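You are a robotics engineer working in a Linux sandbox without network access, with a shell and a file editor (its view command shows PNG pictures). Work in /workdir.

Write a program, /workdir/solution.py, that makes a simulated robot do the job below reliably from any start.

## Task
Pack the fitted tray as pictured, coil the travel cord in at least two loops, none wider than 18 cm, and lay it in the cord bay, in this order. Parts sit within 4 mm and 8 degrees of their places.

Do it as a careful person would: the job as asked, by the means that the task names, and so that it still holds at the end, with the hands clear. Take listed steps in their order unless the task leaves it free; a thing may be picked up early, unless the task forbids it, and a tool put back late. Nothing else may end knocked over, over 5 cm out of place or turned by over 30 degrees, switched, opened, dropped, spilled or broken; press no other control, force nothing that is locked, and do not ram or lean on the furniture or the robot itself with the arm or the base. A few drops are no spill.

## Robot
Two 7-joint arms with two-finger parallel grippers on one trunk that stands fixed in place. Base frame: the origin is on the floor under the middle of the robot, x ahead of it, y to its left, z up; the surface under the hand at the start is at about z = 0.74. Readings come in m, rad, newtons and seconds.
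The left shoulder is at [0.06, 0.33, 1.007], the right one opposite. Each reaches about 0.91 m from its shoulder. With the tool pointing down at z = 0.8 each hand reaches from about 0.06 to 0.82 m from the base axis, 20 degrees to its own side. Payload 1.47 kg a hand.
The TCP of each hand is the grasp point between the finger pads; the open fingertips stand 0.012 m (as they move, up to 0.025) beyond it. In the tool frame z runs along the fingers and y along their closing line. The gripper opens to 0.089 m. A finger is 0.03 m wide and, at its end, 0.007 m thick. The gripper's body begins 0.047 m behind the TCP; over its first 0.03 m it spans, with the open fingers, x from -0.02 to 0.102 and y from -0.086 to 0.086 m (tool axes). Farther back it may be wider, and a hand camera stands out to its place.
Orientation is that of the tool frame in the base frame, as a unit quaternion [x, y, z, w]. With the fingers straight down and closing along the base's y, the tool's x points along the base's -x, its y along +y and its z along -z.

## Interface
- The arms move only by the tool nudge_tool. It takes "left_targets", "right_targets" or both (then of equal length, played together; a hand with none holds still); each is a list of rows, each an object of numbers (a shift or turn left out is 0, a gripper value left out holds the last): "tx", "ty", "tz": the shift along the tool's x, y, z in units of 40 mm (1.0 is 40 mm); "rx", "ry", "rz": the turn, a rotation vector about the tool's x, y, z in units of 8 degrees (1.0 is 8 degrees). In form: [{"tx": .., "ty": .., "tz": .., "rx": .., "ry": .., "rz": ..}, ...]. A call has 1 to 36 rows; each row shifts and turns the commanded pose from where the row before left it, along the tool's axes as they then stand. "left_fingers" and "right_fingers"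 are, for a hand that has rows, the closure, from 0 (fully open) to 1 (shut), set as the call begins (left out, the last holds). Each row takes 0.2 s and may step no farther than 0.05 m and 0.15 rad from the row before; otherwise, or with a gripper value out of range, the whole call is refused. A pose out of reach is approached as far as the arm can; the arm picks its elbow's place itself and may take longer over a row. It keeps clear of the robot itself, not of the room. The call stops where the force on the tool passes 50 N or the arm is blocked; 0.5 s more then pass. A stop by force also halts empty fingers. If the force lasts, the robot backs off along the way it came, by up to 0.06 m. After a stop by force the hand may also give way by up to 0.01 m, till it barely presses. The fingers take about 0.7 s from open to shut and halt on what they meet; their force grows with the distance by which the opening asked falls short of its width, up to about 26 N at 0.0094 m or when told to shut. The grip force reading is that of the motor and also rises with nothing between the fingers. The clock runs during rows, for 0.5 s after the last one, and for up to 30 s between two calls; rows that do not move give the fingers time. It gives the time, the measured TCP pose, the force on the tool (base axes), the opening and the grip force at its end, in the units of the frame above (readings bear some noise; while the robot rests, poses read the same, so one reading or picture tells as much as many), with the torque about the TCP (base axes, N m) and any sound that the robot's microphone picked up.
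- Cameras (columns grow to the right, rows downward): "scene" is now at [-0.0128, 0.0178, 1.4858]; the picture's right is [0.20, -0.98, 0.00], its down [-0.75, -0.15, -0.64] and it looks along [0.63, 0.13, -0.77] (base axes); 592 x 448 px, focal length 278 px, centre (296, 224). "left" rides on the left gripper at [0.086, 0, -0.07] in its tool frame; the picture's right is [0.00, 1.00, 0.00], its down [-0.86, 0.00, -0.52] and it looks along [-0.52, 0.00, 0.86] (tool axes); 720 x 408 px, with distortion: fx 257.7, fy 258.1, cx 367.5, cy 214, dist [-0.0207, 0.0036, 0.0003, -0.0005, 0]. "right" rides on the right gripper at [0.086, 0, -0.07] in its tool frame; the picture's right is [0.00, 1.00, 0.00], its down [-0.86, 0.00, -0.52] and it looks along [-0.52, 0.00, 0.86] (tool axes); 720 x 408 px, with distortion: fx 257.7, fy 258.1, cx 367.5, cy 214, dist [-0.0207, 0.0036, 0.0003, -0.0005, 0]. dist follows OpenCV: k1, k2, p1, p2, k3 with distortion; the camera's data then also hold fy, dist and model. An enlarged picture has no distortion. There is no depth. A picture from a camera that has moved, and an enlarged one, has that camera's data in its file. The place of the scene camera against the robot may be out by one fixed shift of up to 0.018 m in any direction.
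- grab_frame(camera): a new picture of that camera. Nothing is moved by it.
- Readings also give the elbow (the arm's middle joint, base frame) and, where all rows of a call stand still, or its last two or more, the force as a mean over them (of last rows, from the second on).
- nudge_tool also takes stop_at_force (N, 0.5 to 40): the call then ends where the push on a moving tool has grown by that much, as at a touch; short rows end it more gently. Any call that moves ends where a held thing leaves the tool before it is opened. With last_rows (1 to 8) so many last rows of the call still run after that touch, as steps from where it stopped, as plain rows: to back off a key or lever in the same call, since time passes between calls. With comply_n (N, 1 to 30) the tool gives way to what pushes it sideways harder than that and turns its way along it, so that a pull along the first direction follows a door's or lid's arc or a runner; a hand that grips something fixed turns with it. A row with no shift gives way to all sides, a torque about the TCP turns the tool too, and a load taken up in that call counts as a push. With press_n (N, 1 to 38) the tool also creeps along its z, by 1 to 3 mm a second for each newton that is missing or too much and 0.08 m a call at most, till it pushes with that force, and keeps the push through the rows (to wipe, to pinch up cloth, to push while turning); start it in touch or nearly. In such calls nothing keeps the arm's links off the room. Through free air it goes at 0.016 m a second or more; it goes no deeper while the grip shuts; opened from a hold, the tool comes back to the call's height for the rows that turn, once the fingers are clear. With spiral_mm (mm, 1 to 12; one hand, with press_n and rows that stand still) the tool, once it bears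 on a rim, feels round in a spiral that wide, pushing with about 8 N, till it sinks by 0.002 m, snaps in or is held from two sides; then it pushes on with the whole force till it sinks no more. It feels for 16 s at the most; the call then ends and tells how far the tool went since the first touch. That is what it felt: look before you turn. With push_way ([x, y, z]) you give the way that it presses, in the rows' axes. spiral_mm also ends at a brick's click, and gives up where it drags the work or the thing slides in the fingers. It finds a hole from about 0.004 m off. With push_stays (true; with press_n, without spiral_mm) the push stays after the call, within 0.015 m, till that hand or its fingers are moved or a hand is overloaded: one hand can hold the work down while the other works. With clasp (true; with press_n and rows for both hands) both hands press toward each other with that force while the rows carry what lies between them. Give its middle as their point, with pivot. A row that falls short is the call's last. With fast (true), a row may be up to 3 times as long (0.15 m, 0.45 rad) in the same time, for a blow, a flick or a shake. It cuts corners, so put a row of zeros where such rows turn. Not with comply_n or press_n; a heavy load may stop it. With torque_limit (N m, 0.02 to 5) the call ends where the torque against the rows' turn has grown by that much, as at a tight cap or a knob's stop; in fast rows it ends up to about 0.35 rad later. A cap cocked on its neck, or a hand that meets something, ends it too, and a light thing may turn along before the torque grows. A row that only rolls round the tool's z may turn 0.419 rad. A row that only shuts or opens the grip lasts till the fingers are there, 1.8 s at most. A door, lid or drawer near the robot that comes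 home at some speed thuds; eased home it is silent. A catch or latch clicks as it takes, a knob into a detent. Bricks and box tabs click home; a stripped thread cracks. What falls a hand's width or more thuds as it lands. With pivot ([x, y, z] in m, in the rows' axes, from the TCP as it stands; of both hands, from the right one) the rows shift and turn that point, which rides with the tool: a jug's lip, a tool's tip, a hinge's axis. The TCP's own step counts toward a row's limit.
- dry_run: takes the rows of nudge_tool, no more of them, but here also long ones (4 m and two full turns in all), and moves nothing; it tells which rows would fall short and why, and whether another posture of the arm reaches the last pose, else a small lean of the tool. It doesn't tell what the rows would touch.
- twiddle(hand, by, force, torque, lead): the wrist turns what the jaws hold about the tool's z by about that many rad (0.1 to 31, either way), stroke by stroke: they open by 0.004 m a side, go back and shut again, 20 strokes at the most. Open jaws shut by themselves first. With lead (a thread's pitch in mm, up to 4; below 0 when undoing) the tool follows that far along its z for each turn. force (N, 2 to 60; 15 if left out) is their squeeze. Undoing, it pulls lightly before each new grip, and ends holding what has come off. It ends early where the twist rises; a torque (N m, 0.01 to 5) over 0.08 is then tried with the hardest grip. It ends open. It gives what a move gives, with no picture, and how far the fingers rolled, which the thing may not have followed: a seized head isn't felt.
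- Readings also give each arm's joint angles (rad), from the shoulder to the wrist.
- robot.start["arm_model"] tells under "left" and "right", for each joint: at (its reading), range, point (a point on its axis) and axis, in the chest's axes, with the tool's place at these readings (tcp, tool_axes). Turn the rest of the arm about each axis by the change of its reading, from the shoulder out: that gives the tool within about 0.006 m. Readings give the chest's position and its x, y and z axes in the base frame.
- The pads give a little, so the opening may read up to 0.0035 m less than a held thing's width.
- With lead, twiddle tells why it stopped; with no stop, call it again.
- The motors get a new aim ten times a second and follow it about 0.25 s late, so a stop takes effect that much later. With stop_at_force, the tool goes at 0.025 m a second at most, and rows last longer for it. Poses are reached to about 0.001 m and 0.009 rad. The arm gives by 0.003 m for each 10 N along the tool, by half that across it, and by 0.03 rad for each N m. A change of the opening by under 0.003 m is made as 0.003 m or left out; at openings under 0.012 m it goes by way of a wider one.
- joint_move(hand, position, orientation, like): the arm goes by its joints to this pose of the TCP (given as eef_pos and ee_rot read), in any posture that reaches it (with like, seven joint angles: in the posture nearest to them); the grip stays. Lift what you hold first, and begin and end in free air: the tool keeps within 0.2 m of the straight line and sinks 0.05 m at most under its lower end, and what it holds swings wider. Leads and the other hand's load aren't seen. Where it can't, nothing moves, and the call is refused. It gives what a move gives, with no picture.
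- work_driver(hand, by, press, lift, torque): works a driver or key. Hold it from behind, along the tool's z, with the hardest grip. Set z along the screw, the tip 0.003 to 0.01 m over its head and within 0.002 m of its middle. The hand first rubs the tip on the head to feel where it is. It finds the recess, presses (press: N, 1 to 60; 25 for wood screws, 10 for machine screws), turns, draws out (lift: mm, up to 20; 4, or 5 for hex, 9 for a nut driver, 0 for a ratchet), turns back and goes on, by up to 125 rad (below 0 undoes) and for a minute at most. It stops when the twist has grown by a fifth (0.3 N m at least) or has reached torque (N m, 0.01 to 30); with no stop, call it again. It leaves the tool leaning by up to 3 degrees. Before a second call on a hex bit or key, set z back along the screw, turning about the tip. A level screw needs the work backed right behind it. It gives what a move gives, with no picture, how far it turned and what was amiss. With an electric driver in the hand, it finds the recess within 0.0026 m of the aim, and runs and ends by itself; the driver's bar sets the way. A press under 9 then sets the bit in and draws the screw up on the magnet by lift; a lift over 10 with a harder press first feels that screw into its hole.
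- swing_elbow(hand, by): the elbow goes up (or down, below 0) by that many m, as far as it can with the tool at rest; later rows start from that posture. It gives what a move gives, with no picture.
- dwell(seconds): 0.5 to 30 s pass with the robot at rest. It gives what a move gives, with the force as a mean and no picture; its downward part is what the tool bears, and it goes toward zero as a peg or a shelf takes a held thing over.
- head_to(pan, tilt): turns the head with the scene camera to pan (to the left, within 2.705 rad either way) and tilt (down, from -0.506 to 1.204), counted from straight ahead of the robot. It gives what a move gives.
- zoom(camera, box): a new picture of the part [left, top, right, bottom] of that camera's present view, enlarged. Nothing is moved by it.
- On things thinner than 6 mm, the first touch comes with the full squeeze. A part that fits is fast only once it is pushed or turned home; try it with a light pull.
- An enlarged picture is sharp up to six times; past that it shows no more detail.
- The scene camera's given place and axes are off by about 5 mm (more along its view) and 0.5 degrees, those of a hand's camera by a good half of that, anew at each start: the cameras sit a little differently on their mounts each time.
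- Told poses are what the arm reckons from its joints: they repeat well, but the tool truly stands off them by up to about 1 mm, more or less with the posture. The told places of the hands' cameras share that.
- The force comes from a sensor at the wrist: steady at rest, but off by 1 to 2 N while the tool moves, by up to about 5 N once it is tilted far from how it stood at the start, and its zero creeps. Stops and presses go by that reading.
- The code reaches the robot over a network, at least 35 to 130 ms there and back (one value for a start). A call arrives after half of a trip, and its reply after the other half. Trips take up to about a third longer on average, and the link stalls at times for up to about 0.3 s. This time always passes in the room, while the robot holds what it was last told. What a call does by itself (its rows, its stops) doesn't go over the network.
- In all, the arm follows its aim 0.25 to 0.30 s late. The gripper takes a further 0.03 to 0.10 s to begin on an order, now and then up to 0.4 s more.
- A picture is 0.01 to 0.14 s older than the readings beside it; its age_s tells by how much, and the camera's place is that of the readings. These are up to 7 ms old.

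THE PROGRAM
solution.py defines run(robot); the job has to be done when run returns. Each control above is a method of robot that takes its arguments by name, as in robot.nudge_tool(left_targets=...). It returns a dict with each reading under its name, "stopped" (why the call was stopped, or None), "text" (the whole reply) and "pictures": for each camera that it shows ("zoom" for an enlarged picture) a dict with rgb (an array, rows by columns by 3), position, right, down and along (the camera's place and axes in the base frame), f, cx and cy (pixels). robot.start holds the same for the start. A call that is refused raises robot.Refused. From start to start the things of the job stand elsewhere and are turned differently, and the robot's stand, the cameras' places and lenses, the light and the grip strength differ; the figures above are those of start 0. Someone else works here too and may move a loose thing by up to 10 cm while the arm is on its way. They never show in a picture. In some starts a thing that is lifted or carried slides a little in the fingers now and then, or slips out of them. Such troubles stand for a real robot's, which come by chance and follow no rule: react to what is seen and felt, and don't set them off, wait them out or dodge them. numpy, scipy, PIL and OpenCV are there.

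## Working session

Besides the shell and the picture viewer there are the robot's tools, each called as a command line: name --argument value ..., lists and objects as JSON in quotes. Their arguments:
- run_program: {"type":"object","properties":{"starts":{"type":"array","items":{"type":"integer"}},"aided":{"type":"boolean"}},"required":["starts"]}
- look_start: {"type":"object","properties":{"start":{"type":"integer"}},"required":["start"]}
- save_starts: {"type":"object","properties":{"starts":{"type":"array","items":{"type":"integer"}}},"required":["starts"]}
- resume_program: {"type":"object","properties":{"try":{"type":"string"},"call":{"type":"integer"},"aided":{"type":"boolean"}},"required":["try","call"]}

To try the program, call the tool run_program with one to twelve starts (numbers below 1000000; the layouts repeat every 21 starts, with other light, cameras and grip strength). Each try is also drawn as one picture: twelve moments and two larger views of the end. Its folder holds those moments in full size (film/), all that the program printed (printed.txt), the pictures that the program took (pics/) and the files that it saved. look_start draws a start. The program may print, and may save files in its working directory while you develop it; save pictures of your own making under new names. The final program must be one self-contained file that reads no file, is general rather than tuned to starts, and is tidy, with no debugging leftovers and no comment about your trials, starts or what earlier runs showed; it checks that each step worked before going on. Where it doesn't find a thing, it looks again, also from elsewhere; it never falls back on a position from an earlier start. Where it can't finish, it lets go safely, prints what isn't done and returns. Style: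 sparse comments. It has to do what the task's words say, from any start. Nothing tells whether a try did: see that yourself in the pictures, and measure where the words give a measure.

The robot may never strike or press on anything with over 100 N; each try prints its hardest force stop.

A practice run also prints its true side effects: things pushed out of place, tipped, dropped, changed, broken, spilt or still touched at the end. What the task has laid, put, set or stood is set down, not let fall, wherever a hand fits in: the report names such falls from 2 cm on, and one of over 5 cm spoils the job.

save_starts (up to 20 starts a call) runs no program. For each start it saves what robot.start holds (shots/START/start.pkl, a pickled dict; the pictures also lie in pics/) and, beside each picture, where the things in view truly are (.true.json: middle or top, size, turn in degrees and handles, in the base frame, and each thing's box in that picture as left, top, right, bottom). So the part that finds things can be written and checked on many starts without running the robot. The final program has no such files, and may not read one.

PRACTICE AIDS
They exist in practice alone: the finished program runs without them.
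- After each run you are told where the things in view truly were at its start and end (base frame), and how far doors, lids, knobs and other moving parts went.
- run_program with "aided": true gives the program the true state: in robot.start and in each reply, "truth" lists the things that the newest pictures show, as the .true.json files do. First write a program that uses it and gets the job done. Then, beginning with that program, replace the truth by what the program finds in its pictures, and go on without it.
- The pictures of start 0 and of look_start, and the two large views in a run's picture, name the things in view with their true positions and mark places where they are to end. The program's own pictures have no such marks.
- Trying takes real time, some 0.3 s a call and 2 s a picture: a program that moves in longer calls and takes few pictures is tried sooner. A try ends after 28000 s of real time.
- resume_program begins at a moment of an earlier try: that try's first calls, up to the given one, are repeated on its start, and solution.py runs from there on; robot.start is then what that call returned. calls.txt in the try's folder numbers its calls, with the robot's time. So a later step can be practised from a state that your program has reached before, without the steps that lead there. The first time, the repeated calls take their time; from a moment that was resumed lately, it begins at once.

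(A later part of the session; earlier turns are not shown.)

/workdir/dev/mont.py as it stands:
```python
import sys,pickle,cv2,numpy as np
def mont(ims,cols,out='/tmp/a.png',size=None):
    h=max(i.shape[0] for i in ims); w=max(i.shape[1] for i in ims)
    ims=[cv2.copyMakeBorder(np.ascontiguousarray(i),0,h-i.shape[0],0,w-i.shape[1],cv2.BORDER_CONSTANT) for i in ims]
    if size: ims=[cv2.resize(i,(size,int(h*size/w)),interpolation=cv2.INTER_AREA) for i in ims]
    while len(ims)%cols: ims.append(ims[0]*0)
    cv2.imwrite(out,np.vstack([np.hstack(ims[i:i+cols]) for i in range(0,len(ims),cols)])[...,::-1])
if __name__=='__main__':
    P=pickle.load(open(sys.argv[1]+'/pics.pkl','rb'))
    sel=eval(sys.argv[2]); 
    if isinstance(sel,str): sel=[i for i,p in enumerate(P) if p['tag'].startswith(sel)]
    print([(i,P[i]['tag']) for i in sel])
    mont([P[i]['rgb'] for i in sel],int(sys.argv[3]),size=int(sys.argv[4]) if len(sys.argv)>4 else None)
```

```bash
cd /workdir && cat dev/rod2.py dev/pq.py dev/p2.py dev/p3.py dev/p2view.py dev/cma.py
```

```text
import os; os.environ['OMP_NUM_THREADS']='1'; os.environ['OPENBLAS_NUM_THREADS']='1'
from rod import *
import rod
mujoco.set_mju_user_warning(lambda m:None)
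C=TRAY+[-.039,-.098,0]
def tool(h,lx=0,ly=0): return Rot.from_rotvec(np.radians([ly,-lx,0])).as_matrix()@aim(np.radians(h))
class Sim(Rod):
    def __init__(s,Lg=0.155,gj=1.0,mu=0.45,mplug=0.025,N=40,rho=0.03,dt=0.007,tau=0.03,mutray=None,muf=0.8,muc=None,tilt=1.0,drop=.012,lscale=1.015,mend=1.0,it=40,packed=True,dr=(0,0,0),dz=0,mroot=2):
        s.N=N; s.dt=dt; Dr=(D0[0]+[0,0,-.0055*(1-tilt)],Rot.from_rotvec(np.array([.24*tilt,.14*tilt,-.022])).as_matrix()); Q=Dr[1]@Rot.from_rotvec(dr).as_matrix(); Dr=(Dr[0]+Dr[1]@ROOT-Q@ROOT+[0,0,dz],Q); P=rest(N,Dr,drop); P=P[0]+(P-P[0])*lscale
        l=np.linalg.norm(np.diff(P,axis=0),axis=1).mean(); s.l=l; k=rho*9.81*Lg**3/l; mutray=mutray or mu; muc=muc or mu; Fs=[]
        for i in range(N+1):
            t=(P[i+1]-P[i]) if i<N else np.array([0,-1,0.055]); t=t/np.linalg.norm(t); y=np.cross([0,0,1],t); y/=np.linalg.norm(y); Fs.append(np.array([t,y,np.cross(t,y)]).T)
        body=''; pp,pR=Dr
        for i in range(N+1):
            body+=f'<body name="c{i}" pos="{f(pR.T@(P[i]-pp))}" quat="{f(wxyz(pR.T@Fs[i]))}">'; pp,pR=P[i],Fs[i]; m=mroot if i==0 else mend if i==N else 1
            for ax,kk in (('0 1 0',k*m),('0 0 1',k*m),('1 0 0',k*gj*m)): body+=f'<joint type="hinge" axis="{ax}" stiffness="{kk}" damping="{kk*tau}" armature="{k*dt*dt}"/>'
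            if i<N: body+=f'<geom type="capsule" fromto="0 0 0 {np.linalg.norm(P[i+1]-P[i])} 0 0" size="0.0025" mass="{rho*l}" friction="{muc}" contype="{int(i>0)}" conaffinity="{int(i>0)}"/>'
            else: body+=f'<geom type="capsule" fromto="0.005 0 0 0.02 0 0" size="0.006" mass="{mplug*.2}" friction="{muc}"/><geom type="box" pos="0.037 0 0" size="0.015 0.0135 0.0085" mass="{mplug*.75}" friction="{muc}"/><geom type="box" pos="0.06 0 0" size="0.008 0.007 0.003" mass="{mplug*.05}" friction="{muc}"/>'
        body+='</body>'*(N+1)
        def box(x0,x1,y0,y1,z1): return f'<geom type="box" pos="{f(TRAY+[(x0+x1)/2,(y0+y1)/2,.72+(z1+.02)/2])}" size="{f([(x1-x0)/2,(y1-y0)/2,(z1+.02)/2])}" friction="{mutray}" priority="1" contype="0"/>'
        tray=box(-.125,.125,-.188,.188,.005)+box(-.125,-.121,-.188,.188,.029)+box(.121,.125,-.188,.188,.029)+box(-.125,.125,-.188,-.184,.029)+box(.043,.047,-.188,-.008,.029)+box(-.055,.047,-.012,-.008,.029)+box(-.098,-.052,.034,.05,.043)
        for c,r,h in (((.01,.048),.04,.03),((.01,.048),.025,.061),((.09,.028),.014,.079)) if packed else (): tray+=f'<geom type="cylinder" pos="{f(TRAY+[*c,.74+h/2])}" size="{r} {h/2}" friction="{mu}" contype="0"/>'
        tray+=f'<geom type="capsule" fromto="{f(TRAY+[.086,-.11,.761])} {f(TRAY+[.086,-.16,.761])}" size="0.016" friction="{mu}" contype="0"/><geom type="box" pos="0.888 0.14 0.873" euler="0 40 0" size="0.003 0.19 0.172" friction="{mu}" contype="0"/>'
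        h0=np.array([.054,0,0]); g=f'contype="0" friction="{muf}" priority="1"'
        hand=f'''<body name="hand" pos="0 0 2" gravcomp="1"><freejoint/><inertial pos="0 0 0" mass="1000" diaginertia="100 100 100"/>
<geom name="f0" type="box" size="0.013 0.0035 0.036" {g}/><geom name="f1" type="box" size="0.013 0.0035 0.036" {g}/><geom name="f2" type="box" size="0.012 0.006 0.024" {g}/><geom name="f3" type="box" size="0.012 0.006 0.024" {g}/>
<geom type="box" pos="0 0 -0.085" size="0.025 0.05 0.04" {g}/><geom type="box" pos="0.086 0 -0.08" size="0.015 0.02 0.015" {g}/></body>'''
        welds=''.join(f'<weld body1="hand" body2="c{N}" active="false" solref="{2*dt} 1" solimp="0.999 0.9999 0.001" torquescale="0.3"/>' for i in range(4))
        xml=f'''<mujoco><option timestep="{dt}" integrator="implicitfast" cone="elliptic" impratio="3" iterations="{it}" jacobian="dense" solver="PGS" tolerance="1e-9"><flag midphase="disable"/></option>
<default><geom solref="{2*dt} 1" solimp="0.99 0.999 0.001"/></default><worldbody><geom type="plane" pos="0 0 0.74" size="2 2 1" friction="{mu}" priority="1" contype="0"/>{tray}
<body name="dryer" mocap="true" pos="{f(Dr[0])}" quat="{f(wxyz(Dr[1]))}"><geom type="capsule" fromto="{f(h0)} {f(h0+.105*HD)}" size="0.015" contype="0" friction="{mu}"/><geom type="capsule" fromto="0.036 0 0 0.1 0 0" size="0.035" contype="0" friction="{mu}"/>{body}</body>{hand}</worldbody><equality>{welds}</equality></mujoco>'''
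        s.m=mujoco.MjModel.from_xml_string(xml); s.d=mujoco.MjData(s.m); s.ids=[s.m.body(f'c{i}').id for i in range(N+1)]; s.mid={'dryer':0}; s.fg=[s.m.geom(f'f{i}').id for i in range(4)]
        s.m.geom_sameframe[s.fg]=0; s.setgap(.03); mujoco.mj_forward(s.m,s.d); s.bad=0
    def setgap(s,g):
        s.g=g; s.m.geom_pos[s.fg]=[[0,g/2+.0035,-.0115],[0,-g/2-.0035,-.0115],[0,g/2+.0105,-.024],[0,-g/2-.0105,-.024]]
    def pose(s,n='hand'):
        if n=='dryer': return Rod.pose(s,n)
        if n=='left': return np.array([0,0,2.]),np.eye(3)
        return s.d.qpos[-7:-4].copy(),Rot.from_quat(np.roll(s.d.qpos[-4:],-1)).as_matrix()
    def set(s,p,R): s.d.qpos[-7:-4]=p; s.d.qpos[-4:]=wxyz(R); s.d.qvel[-6:]=0
    def go(s,a,b,speed=.2,rest=.1):
        """a, b: x,y,z,heading,lean x,lean y"""
        a=np.r_[a,np.zeros(6-len(a))]; b=np.r_[b,np.zeros(6-len(b))]; T=max(np.linalg.norm(b[:3]-a[:3])/speed,abs(b[3]-a[3])/(speed*450),.2); K=max(2,int(T/s.dt/8))
        P=a+(b-a)*(np.arange(K+1)/K)[:,None]; Q=Rot.from_rotvec(np.radians(np.c_[P[:,5],-P[:,4],0*P[:,0]]))*Rot.from_euler('Z',np.radians(P[:,3])[:,None])*Rot.from_rotvec([np.pi,0,0])
        W=(Q[:-1].inv()*Q[1:]).as_rotvec()/(8*s.dt); q=np.roll(Q.as_quat(),1,1); v=(b-a)[:3]/(K*8*s.dt)
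        for i in range(K):
            s.d.qpos[-7:-4]=P[i,:3]; s.d.qpos[-4:]=q[i]; s.d.qvel[-6:-3]=v; s.d.qvel[-3:]=W[i]; mujoco.mj_step(s.m,s.d,8)
        s.d.qpos[-7:-4]=P[-1,:3]; s.d.qpos[-4:]=q[-1]; s.d.qvel[-6:]=0; s.wait(rest); s.at=b
    def to(s,b,**k): s.go(s.at,b,**k)
    def jaws(s,g,T=.25):
        mu=s.m.geom_friction[s.fg,0].copy()
        if g<s.g: s.m.geom_friction[s.fg,0]=.05
        for x in np.linspace(s.g,g,16): s.setgap(x); s.wait(T/16)
        s.m.geom_friction[s.fg,0]=mu
    def between(s):
        p,R=s.pose(); X=(s.nodes()-p)@R; out=[]
        for i in range(1,s.N):
            if X[i,0]*X[i+1,0]<=0:
                c=X[i]+(X[i+1]-X[i])*X[i,0]/(X[i,0]-X[i+1,0])
                if abs(c[1])<s.g/2+.002 and -.02<c[2]<.026: out.append(i)
        return out
    def weld(s,idx):
        p,R=s.pose()
        for e,i in enumerate(idx[:4]):
            q,Q=s.frame(i); s.m.eq_obj2id[e]=s.ids[i]; s.m.eq_data[e,:3]=0; s.m.eq_data[e,3:6]=R.T@(q-p); s.m.eq_data[e,6:10]=wxyz(R.T@Q); s.d.eq_active[e]=1
    def point(s,sv):
        X=s.nodes(); u=np.arange(len(X))*s.l; g=lambda v:np.array([np.interp(v,u,X[:,k]) for k in range(3)]); t=g(sv+.02)-g(sv-.02)
        return g(sv),np.degrees(np.arctan2(t[1],t[0]))
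    def floor(s,p): return .7455 if abs(p[0]-TRAY[0])<.13 and abs(p[1]-TRAY[1])<.193 else .7403
    def cord(s,sv,ref,dh=0,gap=.022):
        p,a=s.point(sv); a=dedup(a,ref)+dh; k=np.array([p[0],p[1],max(s.floor(p),p[2]-.006)+.0243,a,0,0]); s.setgap(gap); s.go(k+[0,0,.05,0,0,0],k,rest=0)
        n=max(1,len(s.between())); s.jaws(.0053*n); idx=s.between(); s.weld(idx); return idx
    def plug(s,ref):
        q,Q=s.frame(); a=dedup(np.degrees(np.arctan2(Q[1,0],Q[0,0])),ref); p=q+.03*Q[:,0]; k=np.array([p[0],p[1],max(s.floor(p),p[2]-.008)+.0245,a,0,0]); s.setgap(.045); s.go(k+[0,0,.05,0,0,0],k,rest=0)
        y=Q.T@tool(a)[:,1]; s.jaws(2*(abs(y[1])*.0135+abs(y[2])*.0085)+.0005); idx=[s.N]+[i for i in s.between() if i<s.N-2]; s.weld(idx); return idx
    def drop(s,gap,wait=.8):
        s.d.eq_active[:]=0; s.jaws(gap); p,R=s.pose(); b=s.at.copy(); b[:3]-=.09*R[:,2]; s.to(b,rest=0); s.set([0,0,2.],R); s.wait(wait)
    def score(s):
        X=s.nodes(); q,Q=s.frame(); X=np.r_[X,[q+.03*Q[:,0],q+.065*Q[:,0]]]
        if s.d.warning.number.any() or not np.isfinite(X).all(): return 300.
        c=X-C; st=stats(s); out=np.linalg.norm(np.maximum(np.abs(c[3:,:2])-[.080,.084],0),axis=1)*1000; w=np.ones(len(out)); w[-2:]=2; w[:3]=.3
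        up=np.maximum(X[6:,2]-.765,0)*1000; Y=X[4:-2,:2]; wide=np.linalg.norm(Y[:,None]-Y,axis=2).max()*1000
        return float(np.sqrt(out)@w*.5+out.max()*.3+up.mean()*1.5+up.max()*.15+min(1,max(0,2.25-st['turn']))*50+min(1,max(0,2.35-st['wind']))*30+.2*min(80,max(0,wide-172)))
def part(s,i0,i1,turn):
    X=s.nodes(); q,Q=s.frame(); X=np.r_[X,[q+.03*Q[:,0],q+.065*Q[:,0]]]; X=X[int(i0/s.l):int(i1/s.l)+1]
    if s.d.warning.number.any() or not np.isfinite(X).all(): return 300.
    T=np.diff(X,axis=0); a=np.unwrap(np.arctan2(T[:,1],T[:,0])); out=np.linalg.norm(np.maximum(np.abs((X-C)[:,:2])-[.080,.084],0),axis=1)*1000; up=np.maximum(X[:,2]-.76,0)*1000
    return float(np.sqrt(out).sum()*.5+up.mean()*1.5+min(1,max(0,turn-(a[-1]-a[0])/6.283))*50)
def world(seed,spread=1.):
    g=np.random.default_rng(seed); e=lambda v:np.exp(g.normal()*v*spread)
    r=Sim(Lg=.155*e(.06),gj=1.0*e(.12),mu=.45*e(.12),mutray=.45*e(.2),muc=.45*e(.25),mplug=.025*e(.3),tilt=1+g.normal()*.1*spread,lscale=1.012+g.normal()*.006*spread,N=int(g.integers(38,43))); seated(r); return r
def show(r,txt=''): return draw(r,txt)
from rod2 import *; import sys,time,functools,pickle
from cma import cma
def world3(seed,spread=1.):
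    g=np.random.default_rng(seed); e=lambda v:np.exp(g.normal()*v*spread); n=lambda v:g.normal()*v*spread
    r=Sim(Lg=.137*e(.07),gj=1.4*e(.2),mu=.465*e(.12),mutray=.45*e(.2),muc=.7*e(.25),mplug=.0257*e(.25),dr=(-.03+n(.1),-.24+n(.08),-.115+n(.04)),dz=-.001,drop=.029,lscale=1.013+n(.005),mroot=1.9,tau=.032,N=40 if spread==0 else int(g.integers(38,43))); seated(r); return r
def curve(r):
    X=r.nodes(); u=np.arange(len(X))*r.l; s=np.arange(0,u[-1],.005); return np.array([np.interp(s,u,c) for c in X.T]).T,s
def crossing(r):
    X,s=curve(r); D=np.linalg.norm(X[:,None,:2]-X[:,:2],axis=2); D[(s[:,None]>s-.25)|(s<.8)|(s[:,None]<.35)]=9; i,j=np.unravel_index(D.argmin(),D.shape)
    a=np.degrees(np.unwrap(np.arctan2(*np.gradient(X,axis=0)[:,1::-1].T)))
    return dict(d=D[i,j],s0=s[i],s1=s[j],tail=s[-1]-s[j],p=(X[i]+X[j])/2,a0=a[i],a1=a[j]-360,dz=X[j,2]-X[i,2],z=X[i:j,2].max())
from cal2 import drag,A as REAL
SH={'left':np.array([[.06,.33],[.06,.38],[.01,.38]]),'right':np.array([[.06,-.33],[.06,-.28],[.01,-.28]])}
LAM=np.radians(np.arange(0,60.))
def leaned(r,k,window=False):
    """adds the outward lean that the arm needs; books what breaks its limits"""
    k=np.r_[k,np.zeros(6-len(k))]; d=k[:2]-r.sh; R=np.linalg.norm(d); u=d/R
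    ok=np.hypot(R-.247*np.sin(LAM)-.076*np.cos(LAM),k[2]+.247*np.cos(LAM)-.076*np.sin(LAM)-1.007)<.638; need=(ok.argmax() if ok.any() else 60)-k[4:]@u
    if R>.62 and need>0: k[4:]+=need*u
    ah=np.degrees(np.arctan2(d[1],d[0])); r.bad+=window*(max(0,k[3]-ah-196)+max(0,ah-k[3]-185))*.5+max(0,np.hypot(*k[4:])-28)*.5+max(0,.29-k[0])*300
    return k
def path(r,keys,ims=None,d=0,window=False):
    for k in keys:
        k=leaned(r,k,window); r.to(k+d,rest=0,speed=.15)
        if ims is not None: ims.append(show(r,str(np.round(k[:4],2).tolist())))
def pinch(r,c,gap=.04,dh=0):
    a=(c['a0']+c['a1'])/2+dh; p=c['p']; k=leaned(r,np.array([p[0],p[1],r.floor(p)+.0247,a,0,0])); r.setgap(gap); r.go(k+[0,0,.05,0,0,0],k,rest=0); r.jaws(.0058,.5); idx=r.between(); r.weld(idx); return idx
def start(seed,ims=None):
    r=world3(seed); r.sh=SH['right'][seed%3]
    if seed%2: drag(r,REAL,2.5)
    if ims is not None: ims.append(show(r))
    r.plug(-90); a=r.at.copy(); path(r,[a+[0,0,.04,0,0,0],[.40,-.55,1.0,-80]],ims); r.wait(.3); return r
def dirn(a): return np.array([np.cos(np.radians(a)),np.sin(np.radians(a)),0])
def cross_over(r,s0=.6,delta=55,tail=.025,ims=None):
    X,s=curve(r); i=int(s0/.005); t=X[i+4]-X[i-4]; a0=np.degrees(np.arctan2(t[1],t[0])); a1=a0+360-delta; p=X[i]+(tail+.03)*dirn(a1); r.plug(250); a=r.at.copy()
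    k=np.array([p[0],p[1],.7655,a1,0,0]); up=np.array([0,0,.025,0,0,0]); path(r,[a+up,k+up,k]); r.drop(.04,.3)
    if ims is not None: ims.append(show(r,'crossed'))
def txt(c): return ' '.join(f'{k} {np.round(v,0 if k[0]=="a" else 3)}' for k,v in c.items())
if __name__=='__main__':
    ims=[]
    for seed in range(4):
        I=[]; r=start(seed,I); path(r,[[.62,-.36,.86,-10],[.74,-.26,.82,70],[.68,-.15,.82,150],[.56,-.15,.81,230],[.51,-.21,.767,280]],I); r.drop(.04,.3); cross_over(r,ims=I); print(txt(crossing(r))); cross_over(r,ims=I); print(txt(crossing(r))); ims+=I[2:5]+I[6:]
    sheet(ims,7); cv2.imwrite('/tmp/a.png',cv2.resize(cv2.imread('/tmp/a.png'),None,fx=.8,fy=.8,interpolation=cv2.INTER_AREA))
from pq import *
S0=float(sys.argv[1]) if len(sys.argv)>1 else .58
@functools.lru_cache(None)
def state(seed):
    g=np.random.default_rng(seed+99)
    for k in range(5):
        r=start(seed+1000*k); path(r,[[.62,-.36,.86,-10],[.74,-.26,.82,70],[.68,-.15,.82,150],[.56,-.15,.81,230],[.51,-.21,.767,280]]); r.drop(.04,.3)
        s0=S0+g.normal()*.008; cross_over(r,s0); cross_over(r,s0,tail=.035); c=crossing(r)
        if c['d']<.006 and abs(c['s0']-s0)<.035:
            idx=pinch(r,c)
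            if len(idx)==2: break
    r.bad=0; r.wait(.2)
    return r,[a.copy() for a in (r.d.qpos,r.d.qvel,r.d.eq_active,r.m.eq_data,r.m.eq_obj2id)],r.at.copy(),r.g,c
def fresh(seed):
    r,A,at,g,c=state(seed); mujoco.mj_resetData(r.m,r.d); 
    return r
def restore(seed):
    r,A,at,g,c=state(seed); r.d.warning.number[:]=0
    for a,b in zip((r.d.qpos,r.d.qvel,r.d.eq_active,r.m.eq_data,r.m.eq_obj2id),A): a[:]=b
    r.d.qacc_warmstart[:]=0; r.at=at.copy(); r.setgap(g); r.bad=0; mujoco.mj_forward(r.m,r.d); return r
X0=[.40,-.12,.85,-80, .50,-.12,.87,-45, .60,-.11,.87,10, .66,-.03,.87,80, .63,.05,.86,140, .58,.06,.83,195, .55,.05,.778,228, 0,0,0,0, 0,0,0,0]
SIG=[.03,.03,.03,18]*6+[.012,.012,.004,10]+[7]*8
def keys(x):
    x=np.array(x); K=np.zeros((7,6)); K[:,:4]=x[:28].reshape(7,4); K[3:,4:]=x[28:36].reshape(4,2); K[2,4:]=K[3,4:]/2; return K
def play(x,seed,ims=None):
    r=restore(seed); K=keys(x); g=np.random.default_rng(seed)
    r.bad+=500*np.maximum(0,.825-K[:5,2]).sum()+500*max(0,.80-K[5,2])+2000*max(0,.775-K[6,2])+300*max(0,K[6,2]-.783)+1000*np.maximum(0,np.abs(K[6,:2]-C[:2])-[.052,.056]).sum()+max(0,np.hypot(*K[6,4:])-14)
    K[6,2]=max(K[6,2],.773)
    path(r,[r.at+[0,0,.04,0,0,0],*K],ims,window=True); r.drop(.02,.6)
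    if ims is not None: ims.append(show(r,'%.0f'%r.score()))
    return r
def cost(x,gen):
    out=[]
    for k in range(2):
        r=play(x,(2*gen+k)%18); out.append(min(r.score(),200)+r.bad)
    return np.mean(out)
if __name__=='__main__':
    x,b=cma(cost,X0,SIG,400,lam=20,T=float(sys.argv[2])); np.save(f'dev/p2_{S0}.npy',x)
from pq import *
@functools.lru_cache(None)
def state(seed,S0,TAIL):
    g=np.random.default_rng(seed+99)
    for k in range(6):
        r=start(seed+1000*k); path(r,[[.62,-.36,.86,-10],[.74,-.26,.82,70],[.68,-.15,.82,150],[.56,-.15,.81,230],[.51,-.21,.767,280]]); r.drop(.04,.3)
        s0=S0+g.normal()*.008; cross_over(r,.58); cross_over(r,s0,tail=TAIL/2); cross_over(r,s0,tail=TAIL); c=crossing(r)
        if c['d']<.006 and abs(c['s0']-s0)<.035:
            idx=pinch(r,c)
            if len(idx)==2: break
    r.bad=0; r.wait(.2); c['k']=k
    return r,[a.copy() for a in (r.d.qpos,r.d.qvel,r.d.eq_active,r.m.eq_data,r.m.eq_obj2id)],r.at.copy(),r.g,c
def restore(*key):
    r,A,at,g,c=state(*key); r.d.warning.number[:]=0
    for a,b in zip((r.d.qpos,r.d.qvel,r.d.eq_active,r.m.eq_data,r.m.eq_obj2id),A): a[:]=b
    r.d.qacc_warmstart[:]=0; r.at=at.copy(); r.setgap(g); r.bad=0; mujoco.mj_forward(r.m,r.d); return r
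def out(ims,c,f=.8): sheet(ims,c); cv2.imwrite('/tmp/a.png',cv2.resize(cv2.imread('/tmp/a.png'),None,fx=f,fy=f,interpolation=cv2.INTER_AREA))
if __name__=='__main__':
    ims=[]
    for seed,s0,tail in ((0,.52,.11),(1,.52,.11),(2,.48,.18),(3,.48,.18),(4,.52,.18),(5,.46,.12)):
        r=restore(seed,s0,tail); I=[show(r)]; c=state(seed,s0,tail)[4]
        path(r,[r.at+[0,0,.04,0,0,0],[.42,-.10,.85,-70],[.51,-.11,.86,-35]]); path(r,[[.60,-.10,.86,15],[.65,-.02,.86,85],[.61,.06,.85,150],[.54,.10,.83,205],[.535,.05,.778,240]],I); r.drop(.02,.6); I.append(show(r,'%.0f'%r.score()))
        r.plug(230); a=r.at.copy(); path(r,[a+[0,0,.06,0,0,0],[.55,-.05,.84,330],[.60,-.035,.785,380]]); r.drop(.035); I.append(show(r,'%.0f'%r.score()))
        ims+=I; print(txt(c),stats(r))
    out(ims,8)
import sys; A=sys.argv[1:]; sys.argv=sys.argv[:1]
from p2 import *
x=X0 if A[0]=='0' else eval([l for l in open('/tmp/p2_58.log') if l.startswith(A[0]+' ')][0].split(' ',5)[5]); ims=[]
for seed in eval(A[1]):
    I=[show(restore(seed))]; r=play(x,seed,I); ims+=[I[0]]+I[3:]; print(seed,txt(state(seed)[4]),round(r.score()),round(r.bad),stats(r))
sheet(ims,8); cv2.imwrite('/tmp/a.png',cv2.resize(cv2.imread('/tmp/a.png'),None,fx=.8,fy=.8,interpolation=cv2.INTER_AREA))
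import numpy as np,time
from multiprocessing import Pool
def cma(fn,x0,sig,gens,lam=16,seed=0,log=None,T=1e9):
    """plain CMA-ES in units of sig"""
    x0=np.array(x0,float); sig=np.array(sig,float); n=len(x0); rng=np.random.default_rng(seed); mu=lam//2
    w=np.log(mu+.5)-np.log(np.arange(1,mu+1)); w/=w.sum(); me=1/(w**2).sum()
    cc=(4+me/n)/(n+4+2*me/n); cs=(me+2)/(n+me+5); c1=2/((n+1.3)**2+me); cm=min(1-c1,2*(me-2+1/me)/((n+2)**2+me)); ds=1+cs+2*max(0,np.sqrt((me-1)/(n+1))-1)
    m=np.zeros(n); C=np.eye(n); s=1.; pc=np.zeros(n); ps=np.zeros(n); chi=np.sqrt(n)*(1-1/(4*n)); best=(1e18,x0); t0=time.time()
    with Pool(2) as pool:
        for g in range(gens):
            D,B=np.linalg.eigh(C); D=np.sqrt(np.maximum(D,1e-12)); Z=rng.normal(size=(lam,n)); Y=Z*D@B.T; X=x0+(m+s*Y)*sig
            F=np.array(pool.starmap(fn,[(x,g) for x in X],1)); i=np.argsort(F)[:mu]
            if F[i[0]]<best[0]: best=(F[i[0]],X[i[0]])
            y=w@Y[i]; m=m+s*y; ps=(1-cs)*ps+np.sqrt(cs*(2-cs)*me)*(B@(w@Z[i])); pc=(1-cc)*pc+np.sqrt(cc*(2-cc)*me)*y
            C=(1-c1-cm)*C+c1*np.outer(pc,pc)+cm*(Y[i].T*w)@Y[i]; s*=np.exp(cs/ds*(np.linalg.norm(ps)/chi-1))
            print(g,round(F.min(),2),round(float(np.median(F)),2),'s',round(s,2),np.round(x0+m*sig,3).tolist(),flush=True)
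            if time.time()-t0>T: break
    return x0+m*sig,best
```

```bash
cd /workdir && cat dev/rod.py dev/e_flip.py dev/lib.py dev/rodview.py; ls runs/018_start1 runs/018_start1/film | head -50
```

```text
import numpy as np, mujoco
from scipy.spatial.transform import Rotation as Rot
from scipy.ndimage import gaussian_filter1d
TRAY=np.array([0.625,0.11,0.])
HD=np.array([-np.sin(0.197),-np.cos(0.197),0]); ROOT=np.array([0.054,0,0])+0.136*HD
D0=(np.array([.653,.503,.782]),Rot.from_rotvec([.24,.14,-.022]).as_matrix())
D1=(np.array([.514,.25,.781]),np.eye(3))
def wxyz(R): return np.roll(Rot.from_matrix(R).as_quat(),1)
def rest(N,D0,drop):
    W=np.load('/workdir/dev/cord0.npy'); r=D0[0]+D0[1]@ROOT
    P=np.c_[W,np.full(len(W),0.7425)]; s=np.arange(len(P))*.01
    P[:,:2]+=(r[:2]-P[0,:2])*np.exp(-s/.03)[:,None]; P[:,2]+=(r[2]-.7425)*np.exp(-(s/drop)**2)+.0035*np.exp(-(1.1-s)/.03)
    Q=np.r_[2*P[0]-P[8:0:-1],P,2*P[-1]-P[-2:-10:-1]]; P=gaussian_filter1d(Q,0.8,axis=0)[8:-8]
    c=np.r_[0,np.cumsum(np.linalg.norm(np.diff(P,axis=0),axis=1))]; u=np.linspace(0,c[-1],N+1)
    return np.c_[[np.interp(u,c,P[:,k]) for k in range(3)]].T
def f(v): return ' '.join(f'{x:.6g}' for x in np.ravel(v))
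class Rod:
    def __init__(s,Lg=0.155,gj=1.0,mu=0.45,mplug=0.025,N=40,rho=0.03,dt=0.006,tau=0.03,mutray=None,tilt=1.0,drop=.012,lscale=1.015,mend=1.0,hand=True,muf=1.0,cone='elliptic',it=40,solver='PGS'):
        s.N=N; s.dt=dt; Dr=(D0[0]+[0,0,-.0055*(1-tilt)],Rot.from_rotvec(np.array([.24*tilt,.14*tilt,-.022])).as_matrix()); P=rest(N,Dr,drop); P=P[0]+(P-P[0])*lscale; l=np.linalg.norm(P[1]-P[0]); s.l=l; EI=rho*9.81*Lg**3; k=EI/l; mutray=mutray or mu
        Fs=[]
        for i in range(N+1):
            t=(P[i+1]-P[i]) if i<N else np.array([0,-1,0.055]); t=t/np.linalg.norm(t); y=np.cross([0,0,1],t); y/=np.linalg.norm(y); Fs.append(np.array([t,y,np.cross(t,y)]).T)
        body=''; pp,pR=Dr
        arm=k*dt*dt*1.0
        for i in range(N+1):
            body+=f'<body name="c{i}" pos="{f(pR.T@(P[i]-pp))}" quat="{f(wxyz(pR.T@Fs[i]))}">'; pp,pR=P[i],Fs[i]
            m=2 if i==0 else mend if i==N else 1
            for ax,kk in (('0 1 0',k*m),('0 0 1',k*m),('1 0 0',k*gj*m)):
                body+=f'<joint type="hinge" axis="{ax}" stiffness="{kk}" damping="{kk*tau}" armature="{arm}"/>'
            if i<N: body+=f'<geom type="capsule" fromto="0 0 0 {np.linalg.norm(P[i+1]-P[i])} 0 0" size="0.0025" mass="{rho*l}" friction="{mu}" {"contype=\'0\' conaffinity=\'0\'" if i==0 else "contype='3'"}/>'
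            else: body+=f'<geom type="capsule" fromto="0.005 0 0 0.02 0 0" size="0.006" mass="{mplug*.2}" friction="{mu}"/><geom type="box" pos="0.037 0 0" size="0.015 0.015 0.0085" mass="{mplug*.75}" friction="{mu}"/><geom type="box" pos="0.06 0 0" size="0.008 0.007 0.003" mass="{mplug*.05}" friction="{mu}"/>'
        body+='</body>'*(N+1)
        def box(x0,x1,y0,y1,z1): return f'<geom type="box" pos="{f(TRAY+[(x0+x1)/2,(y0+y1)/2,.72+(z1+.02)/2])}" size="{f([(x1-x0)/2,(y1-y0)/2,(z1+.02)/2])}" friction="{mutray}" contype="0"/>'
        tray=box(-.125,.125,-.188,.188,.005)+box(-.125,-.121,-.188,.188,.029)+box(.121,.125,-.188,.188,.029)+box(-.125,.125,-.188,-.184,.029)+box(.043,.047,-.188,-.008,.029)+box(-.055,.047,-.012,-.008,.029)+box(-.098,-.052,.034,.05,.043)
        for c,r,h in (((.01,.048),.04,.03),((.01,.048),.025,.061),((.09,.028),.014,.079)):
            tray+=f'<geom type="cylinder" pos="{f(TRAY+[*c,.74+h/2])}" size="{r} {h/2}" friction="{mu}" contype="0"/>'
        tray+=f'<geom type="capsule" fromto="{f(TRAY+[.086,-.11,.761])} {f(TRAY+[.086,-.16,.761])}" size="0.016" friction="{mu}" contype="0"/>'
        tray+=f'<geom type="box" pos="0.888 0.14 0.873" euler="0 40 0" size="0.003 0.19 0.172" friction="{mu}" contype="0"/>'
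        h0=np.array([.054,0,0])
        hands=''.join(f'''<body name="{h}" mocap="true" pos="0 {y} 2">
<geom type="box" pos="0 0 -0.085" size="0.025 0.05 0.04" contype="0" conaffinity="{int(hand)}" friction="{mu}"/><geom type="box" pos="0.086 0 -0.08" size="0.015 0.02 0.015" contype="0" conaffinity="{int(hand)}" friction="{mu}"/></body>
<body name="{h}a" mocap="true" pos="0 {y} 2.5"><geom type="box" pos="0 0 -0.0115" size="0.014 0.0035 0.036" contype="0" conaffinity="2" friction="{muf}"/><geom type="box" pos="0 0.007 -0.024" size="0.012 0.006 0.024" contype="0" conaffinity="2" friction="{muf}"/></body>
<body name="{h}b" mocap="true" pos="0 {y} 3"><geom type="box" pos="0 0 -0.0115" size="0.014 0.0035 0.036" contype="0" conaffinity="2" friction="{muf}"/><geom type="box" pos="0 -0.007 -0.024" size="0.012 0.006 0.024" contype="0" conaffinity="2" friction="{muf}"/></body>''' for h,y in (('right',-1),('left',1)))
        xml=f'''<mujoco><option timestep="{dt}" integrator="implicitfast" cone="{cone}" impratio="3" iterations="{it}" jacobian="dense" solver="{solver}" tolerance="1e-5"/>
<default><geom solref="{2*dt} 1" solimp="0.99 0.999 0.001"/></default><worldbody><geom type="plane" pos="0 0 0.74" size="2 2 1" friction="{mu}" contype="0"/>{tray}
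<body name="dryer" mocap="true" pos="{f(Dr[0])}" quat="{f(wxyz(Dr[1]))}"><geom type="capsule" fromto="{f(h0)} {f(h0+.105*HD)}" size="0.015" contype="0" friction="{mu}"/><geom type="capsule" fromto="0.036 0 0 0.1 0 0" size="0.035" contype="0" friction="{mu}"/>{body}</body>{hands}</worldbody>
<equality><weld name="right" body1="right" body2="c{N}" active="false" solref="{2*dt} 1" solimp="0.999 0.9999 0.001" torquescale="0.3"/><weld name="left" body1="left" body2="c{N}" active="false" solref="{2*dt} 1" solimp="0.999 0.9999 0.001" torquescale="0.3"/></equality></mujoco>'''
        s.m=mujoco.MjModel.from_xml_string(xml); s.d=mujoco.MjData(s.m); s.ids=[s.m.body(f'c{i}').id for i in range(N+1)]
        s.mid={n:s.m.body(n).mocapid[0] for n in ('dryer','right','left','righta','rightb','lefta','leftb')}; s.gap={'left':0.027,'right':0.027}
        mujoco.mj_forward(s.m,s.d); s.log=[]
    def nodes(s): return s.d.xpos[s.ids].copy()
    def frame(s,i=-1): return s.d.xpos[s.ids[i]].copy(),s.d.xmat[s.ids[i]].reshape(3,3).copy()
    def pose(s,n): return s.d.mocap_pos[s.mid[n]].copy(),Rot.from_quat(np.roll(s.d.mocap_quat[s.mid[n]],-1)).as_matrix()
    def put(s,n,p,R):
        q=wxyz(R); s.d.mocap_pos[s.mid[n]]=p; s.d.mocap_quat[s.mid[n]]=q
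        if n!='dryer':
            for k,g in (('a',1),('b',-1)): s.d.mocap_pos[s.mid[n+k]]=p+R[:,1]*g*(s.gap[n]/2+.0035); s.d.mocap_quat[s.mid[n+k]]=q
    def grip(s,h,i=-1,rel=None):
        p,R=s.pose(h); q,Q=s.frame(i); e=s.m.equality(h).id; s.m.eq_obj2id[e]=s.ids[i]
        a,B=rel if rel is not None else (R.T@(q-p),R.T@Q)
        s.m.eq_data[e,:3]=0; s.m.eq_data[e,3:6]=a; s.m.eq_data[e,6:10]=wxyz(B); s.d.eq_active[e]=1
    def release(s,h): s.d.eq_active[s.m.equality(h).id]=0
    def wait(s,T): mujoco.mj_step(s.m,s.d,max(1,int(round(T/s.dt))))
    def path(s,n,ps,Rs,T,sub=1):
        """n may be a name; ps, Rs are way points, T seconds in all"""
        p0,R0=s.pose(n); ps=np.r_[[p0],ps]; qs=np.array([wxyz(R) for R in [R0,*Rs]])
        for i in range(1,len(qs)):
            if qs[i]@qs[i-1]<0: qs[i]*=-1
        K=max(1,int(T/s.dt/sub)); u=np.arange(1,K+1)/K*(len(ps)-1); g=np.arange(len(ps))
        P=np.c_[[np.interp(u,g,ps[:,k]) for k in range(3)]].T; Q=np.c_[[np.interp(u,g,qs[:,k]) for k in range(4)]].T; Q/=np.linalg.norm(Q,axis=1)[:,None]
        Y=Rot.from_quat(np.roll(Q,-1,1)).apply([0,1,0])
        for p,q,y in zip(P,Q,Y):
            s.d.mocap_pos[s.mid[n]]=p; s.d.mocap_quat[s.mid[n]]=q
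            if n!='dryer':
                for k,g in (('a',1),('b',-1)): s.d.mocap_pos[s.mid[n+k]]=p+y*g*(s.gap[n]/2+.0035); s.d.mocap_quat[s.mid[n+k]]=q
            mujoco.mj_step(s.m,s.d,sub)
    def move(s,n,p,R,speed=0.2,rest=0.4):
        p0,R0=s.pose(n); rv=Rot.from_matrix(R0.T@R).as_rotvec(); T=max(np.linalg.norm(p-p0)/speed,np.linalg.norm(rv)/(speed*3.3),0.2)
        u=np.arange(1,9)/8; s.path(n,[p0+(p-p0)*x for x in u],[R0@Rot.from_rotvec(rv*x).as_matrix() for x in u],T)
        if rest: s.wait(rest)
    def save(s): return [a.copy() for a in (s.d.qpos,s.d.qvel,s.d.mocap_pos,s.d.mocap_quat,s.d.eq_active,s.m.eq_data,s.m.eq_obj2id)]
    def restore(s,st):
        for a,b in zip((s.d.qpos,s.d.qvel,s.d.mocap_pos,s.d.mocap_quat,s.d.eq_active,s.m.eq_data,s.m.eq_obj2id),st): a[:]=b
        mujoco.mj_forward(s.m,s.d)
def aim(yaw=0.0,pitch=0.0,roll=0.0): return Rot.from_euler('ZYZ',[yaw,-pitch,roll]).as_matrix()@np.diag([1.,-1.,-1.])
GD=np.array([HD,np.cross([0,0,-1],HD),[0,0,-1]]).T; gD=np.array([0.054,0,0.008])+0.058*HD
def carry(r,p,R,speed=.15): Rd=R@GD.T; r.move('dryer',np.array(p)-Rd@gD,Rd,speed)
def replay(r):
    out={}; r.wait(.3); p=D0[0]+D0[1]@gD; place=D1[0]+gD
    carry(r,p+[0,-.01,.1],D0[1]@GD,.1); carry(r,[.5,.38,.88],GD); out['a']=r.nodes()
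    carry(r,[.38,.3,.86],GD); carry(r,[.38,.05,.86],GD); out['b']=r.nodes()
    carry(r,place+[0,-.03,.07],GD); carry(r,place+[0,0,.05],GD); out['c']=r.nodes(); carry(r,place,GD,.05); r.wait(.5); out['0']=r.nodes()
    a=np.radians(-26); R=aim(a); c=np.array([.527,-.256,.748]); d=np.array([np.cos(a),np.sin(a),0]); p=c-.006*d+[0,0,.018]
    F=Rot.from_euler('ZY',[a,-.09]).as_matrix(); rel=(R.T@(c-.0345*F[:,0]-p),R.T@F)
    q,Q=r.frame(); R1=Q@rel[1].T; r.put('right',q-R1@rel[0],R1); r.grip('right',rel=rel); r.move('right',p,R)
    for k,(q,Q) in enumerate(((p+[0,0,.1],R),([.45,-.3,1.1],aim(-.8)),([.45,-.65,1.1],aim(-1.4)),([.4,-.85,1.],aim(-1.4)),([.4,-.65,.9],aim(-1.4)),([.4,-.3,.85],aim(-1.4)),([.4,-.3,.768],aim(-1.4)))):
        r.move('right',np.array(q),Q,rest=.8); out[str(k+1)]=r.nodes()
    return out
import cv2
SIDE=0
def draw(r,txt='',S=380):
    """top view (x up, y left) above a side view"""
    X=r.nodes(); q,Q=r.frame(); im=np.full((int(.54*S)+SIDE*int(.22*S),int(.76*S),3),255,np.uint8)
    top=lambda p:(int((.32-p[1])*S),int((.76-p[0])*S)); side=lambda p:(int((.38-p[1])*S),int((.61+.14-(p[2]-.74))*S))
    for a,b in (((-.123,-.186),(.123,.186)),((-.123,-.186),(.045,-.01))): cv2.rectangle(im,top(TRAY+[*a,0]),top(TRAY+[*b,0]),(200,170,120),1)
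    for c,rr in (((.01,.048),.04),((.09,.028),.014)): cv2.circle(im,top(TRAY+[*c,0]),int(rr*S),(150,150,150),1)
    cv2.line(im,top(D1[0]+[.054,0,0]),top(D1[0]+ROOT),(170,170,170),8)
    cv2.rectangle(im,side([0,.298,.74]),side([0,-.078,.769]),(200,170,120),1); cv2.line(im,side([0,.4,.74]),side([0,-.6,.74]),(180,180,180),1)
    X=np.r_[X,[q+.068*Q[:,0]]]
    for f in (top,side)[:1+SIDE]:
        for i in np.argsort(X[1:,2]+X[:-1,2]):
            z=(X[i,2]+X[i+1,2])/2; c=(0,0,0) if z<.758 else (0,150,0) if z<.769 else (255,140,0) if z<.79 else (255,0,0) if z<.85 else (0,0,255)
            cv2.line(im,f(X[i]),f(X[i+1]),c,5 if i==len(X)-2 else 2,cv2.LINE_AA)
        for h,c in (('right',(200,0,200)),('left',(0,170,200))):
            p,R=r.pose(h)
            if p[2]<1.9: cv2.circle(im,f(p),4,c,1); cv2.line(im,f(p),f(p-.06*R[:,2]),c,1)
    cv2.putText(im,txt,(3,12),0,.42,(0,0,0),1,cv2.LINE_AA); cv2.rectangle(im,(0,0),im.shape[1::-1],(0,0,0),1); return im
def sheet(ims,cols=6,out='/tmp/a.png'):
    ims=list(ims)
    while len(ims)%cols: ims.append(ims[0]*0+255)
    cv2.imwrite(out,np.vstack([np.hstack(ims[i:i+cols]) for i in range(0,len(ims),cols)])[...,::-1])
def stats(r):
    X=r.nodes(); q,Q=r.frame(); X=np.r_[X,[q+.06*Q[:,0]]]; T=np.diff(X,axis=0); a=np.unwrap(np.arctan2(T[:,1],T[:,0])); c=X-TRAY-[-.039,-.098,0]; w=np.unwrap(np.arctan2(c[:,1],c[:,0]))
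    out=np.maximum(np.abs(c[3:,0])-.082,np.abs(c[3:,1])-.086)
    return dict(turn=round(float(a[-2]-a[0])/2/np.pi,2),wind=round(float(w[-2]-w[0])/2/np.pi,2),out=round(out.max()*1000),nout=int((out>0).sum()),zmax=round((X[5:,2].max()-.74)*1000))
def seated(r):
    r.wait(.2); carry(r,D0[0]+D0[1]@gD+[0,-.01,.1],D0[1]@GD,.15); carry(r,[.5,.38,.88],GD); carry(r,D1[0]+gD+[0,0,.07],GD); carry(r,D1[0]+gD,GD,.1); r.wait(.5)
def takeplug(r,h='right'):
    q,Q=r.frame(); a=np.arctan2(Q[1,0],Q[0,0]); R=aim(a); p=q+.0285*Q[:,0]+[0,0,.018]; r.gap[h]=.027; r.put(h,p,R); r.grip(h); return p,a
def yawpath(r,h,keys,speed=.2,ims=None):
    """keys: rows x,y,z,heading(deg)[,lean toward +x, lean toward +y]; first row is the present"""
    K=np.array([list(k)+[0]*(6-len(k)) for k in keys],float)
    for a,b in zip(K,K[1:]):
        T=max(np.linalg.norm(b[:3]-a[:3])/speed,abs(b[3]-a[3])/(speed*400),.3); u=np.arange(1,13)[:,None]/12; P=a+(b-a)*u
        r.path(h,P[:,:3],[Rot.from_rotvec(np.radians([p[5],-p[4],0])).as_matrix()@aim(np.radians(p[3])) for p in P],T); r.wait(.15)
        if ims is not None: ims.append(draw(r,f'{h[0]} {b[0]:.2f} {b[1]:.2f} {b[2]:.3f} {b[3]:.0f}'))

def takecord(r,h,sv,head=None):
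    i=int(sv/r.l); q,Q=r.frame(i); a=np.arctan2(Q[1,0],Q[0,0]); p=q+r.l/2*Q[:,0]+[0,0,.022]; r.gap[h]=.0062; r.put(h,p,aim(a)); r.grip(h,i); return p,a
def letgo(r,h,gap,T=.4):
    r.release(h); p,R=r.pose(h)
    for g in np.linspace(r.gap[h],gap,20): r.gap[h]=g; r.put(h,p,R); r.wait(T/20)
def away(r,h,d=.12):
    p,R=r.pose(h); r.move(h,p-d*R[:,2],R,rest=0); r.put(h,np.array([0,0,2.+(h=='left')]),R)
def dedup(a,ref): return a+360*round((ref-a)/360)
def setshape(r,P,twist=lambda s:0):
    """P a dense curve from the root; twist(s) extra roll of the frames"""
    c=np.r_[0,np.cumsum(np.linalg.norm(np.diff(P,axis=0),axis=1))]; u=np.arange(r.N+2)*r.l; X=np.c_[[np.interp(u,c,P[:,k]) for k in range(3)]].T
    r.put('dryer',*D1); F=D1[1]; G=None
    for i in range(r.N+1):
        B=Rot.from_quat(np.roll(r.m.body_quat[r.ids[i]],-1)).as_matrix(); t=X[i+1]-X[i]; t/=np.linalg.norm(t)
        if G is None: G=F@B
        ax=np.cross(G[:,0],t); G=Rot.from_rotvec(ax/(np.linalg.norm(ax)+1e-12)*np.arccos(np.clip(G[:,0]@t,-1,1))).as_matrix()@G
        W=G@Rot.from_euler('X',twist(u[i])).as_matrix(); r.d.qpos[3*i:3*i+3]=Rot.from_matrix((F@B).T@W).as_euler('YZX'); F=W
    r.d.qvel[:]=0; mujoco.mj_forward(r.m,r.d)
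def coil(R=.068):
    C=TRAY+[-.039,-.098,0]; root=D1[0]+ROOT; th=np.radians(180)+np.linspace(0,18,600); rr=R-np.linspace(0,.015,600)
    H=np.c_[C[0]+rr*np.cos(th),C[1]+rr*np.sin(th),.752+.01*np.exp(-(th-np.pi)*1.5)+.0*th]; H[:,2]+=np.clip((th-np.pi-4)/6.28,0,3)*.005
    u=np.linspace(0,1,30,endpoint=False)[:,None]; a,b,c,d=root,root+.03*HD,H[0]+[0,.03,.006],H[0]
    return np.r_[(1-u)**3*a+3*u*(1-u)**2*b+3*u*u*(1-u)*c+u**3*d,H]
TRAYC = vec(.625, .11, 0)
def tool(h, lx=0, ly=0): return turn(np.radians([ly, -lx, 0])) @ aim(np.radians(h))
def stroke(hand, keys, step=.025):
    poses = []
    for a, b in zip(keys, keys[1:]):
        n = max(1, int(np.ceil(max(np.linalg.norm(b[:3] - a[:3]) / step, abs(b[3] - a[3]) / 7.4))))
        poses += [(k[:3], tool(*k[3:])) for k in np.linspace(a, b, n + 1)[1:]]
    s = hand.follow(poses); print('stroke', s, hand.p - keys[-1][:3], np.degrees(np.linalg.norm(rotvec(hand.R.T @ tool(*keys[-1][3:])))).round(1), hand.read('joint angles').round(2), hand.gap, hand.read('wrist_force'), hand.read('gripper_force'))
def survey(hand, tag, eyes=((.42, -.25, .42, -.25), (.62, -.05, .52, -.02), (.35, -.05, .42, 0), (.45, .1, .45, .13))):
    TAG[0] = tag; V = []
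    for e in eyes:
        hand.jump(*viewpoint(vec(*e[:2], 1.12), vec(*e[2:], .74), 1.57)); V.append(hand.look())
    X, s = trace_cord(V, TRAYC + vec(-.084, .002, .781), vec(-.196, -.98, 0), TRAYC); print(tag, 'support', s.mean().round(2), s.min().round(2)); np.save(f'trace_{tag}.npy', X); hand.jump(vec(.35, -.35, 1.0), aim(0))
    return X
def run(robot):
    shim(robot); link = Link(robot); L, R = Hand(link, 'left'), Hand(link, 'right'); L.mount, R.mount = CAL0['left'], CAL0['right']
    def tr(): print([(t['name'], t.get('centre', t.get('top'))) for t in robot.grab_frame(camera='scene')['truth'] if 'bay' in t['name'] or 'tray' in t['name']])
    try:
        robot.head_to(pan=0.1, tilt=0.87)
        L.jump(vec(.42, .36, 1.1), aim(0)); R.fingers(0)
        X = survey(R, 'a')
        n = 31; p = X[n]; h = np.degrees(heading(X[n + 2] - X[n - 2])); h = (h + 360) % 360 - 360; print('grip', p, h)
        k = vec(p[0], p[1], TABLE + .0255, max(h, -180), 0, 0)
        L.jump(k[:3] + .08 * UP, tool(k[3])); L.fingers(.04); stroke(L, [k + vec(0, 0, .08, 0, 0, 0), k]); print(L.fingers(0), L.read('gripper_force'))
        mid = vec(.591, .003, .934, 14, 0, 0); up = k + (mid - k) * [.15, .15, 0, .1, 0, 0]; up[2] += .08
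        keys = [k, up, mid, vec(.64, -.04, .85, 120, -16, -15), vec(.654, .03, .788, 55, -16, -15)]
        for i in range(4):
            stroke(L, keys[i:i + 2]); link.call('dwell', seconds=.5); r = robot.zoom(camera='scene', box=[150, 130, 450, 357])['pictures']['zoom']; SAVED.append(dict(r, tag=f's{i}')); tr()
        L.fingers(.016); tr(); L.move(L.p - .09 * L.R[:, 2]); tr(); L.move(L.p + .1 * UP); L.jump(vec(.42, .36, 1.1), aim(0))
        X = survey(R, 'b')
    finally: dump()
import glob as _g, os as _o
for _f in sorted(_g.glob('/workdir/dev/src/*.py')): exec(compile(open(_f).read(), _f, 'exec'))
import pickle, time, sys
from mont import mont
np.set_printoptions(precision=4, suppress=True, linewidth=200)
def load(run, tag=None):
    d = sorted(_g.glob(f'/workdir/runs/{run}*'))[0]; out = []
    for p in pickle.load(open(d + '/pics.pkl', 'rb')):
        if 'mount' in p and (tag is None or p['tag'] == tag):
            v = View(p, p['tcp'], p['gap'], p['mount'], p.get('tint')); v.raw = p; v.tag = p['tag']; out.append(v)
    return out
def dots(v, X, col=(255, 0, 0), im=None, r=1.2):
    im = np.ascontiguousarray(v.raw['rgb']).copy() if im is None else im
    for u in v.project(np.reshape(X, (-1, 3))):
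        if np.abs(u).max() < 5e3: cv2.circle(im, tuple(np.round(u * 16).astype(int)), int(r * 16), col, -1, cv2.LINE_AA, 4)
    return im
def fakestart():
    return pickle.load(open('/workdir/shots/0/start.pkl', 'rb'))
def log(*a): pass
from rodcal import *; from mont import mont
kw=eval('dict('+sys.argv[1]+')'); out=one(kw); ims=[]
for v in V:
    im=np.ascontiguousarray(v.rgb).copy(); u=v.proj(out[v.tag])
    for p in u: cv2.circle(im,tuple(np.round(p*16).astype(int)),20,(255,0,0),-1,cv2.LINE_AA,4)
    ims.append(im[100:,:])
mont([ims[i] for i in (0,2,3,5,6,10)],3)
runs/018_start1:
calls.txt
film
film.png
pics
pics.pkl
printed.txt
room.pkl
solution.py

runs/018_start1/film:
00_0s.png
01_34s.png
02_64s.png
03_84s.png
04_112s.png
05_145s.png
06_183s.png
07_231s.png
08_289s.png
09_342s.png
10_423s.png
11_525s.png
```

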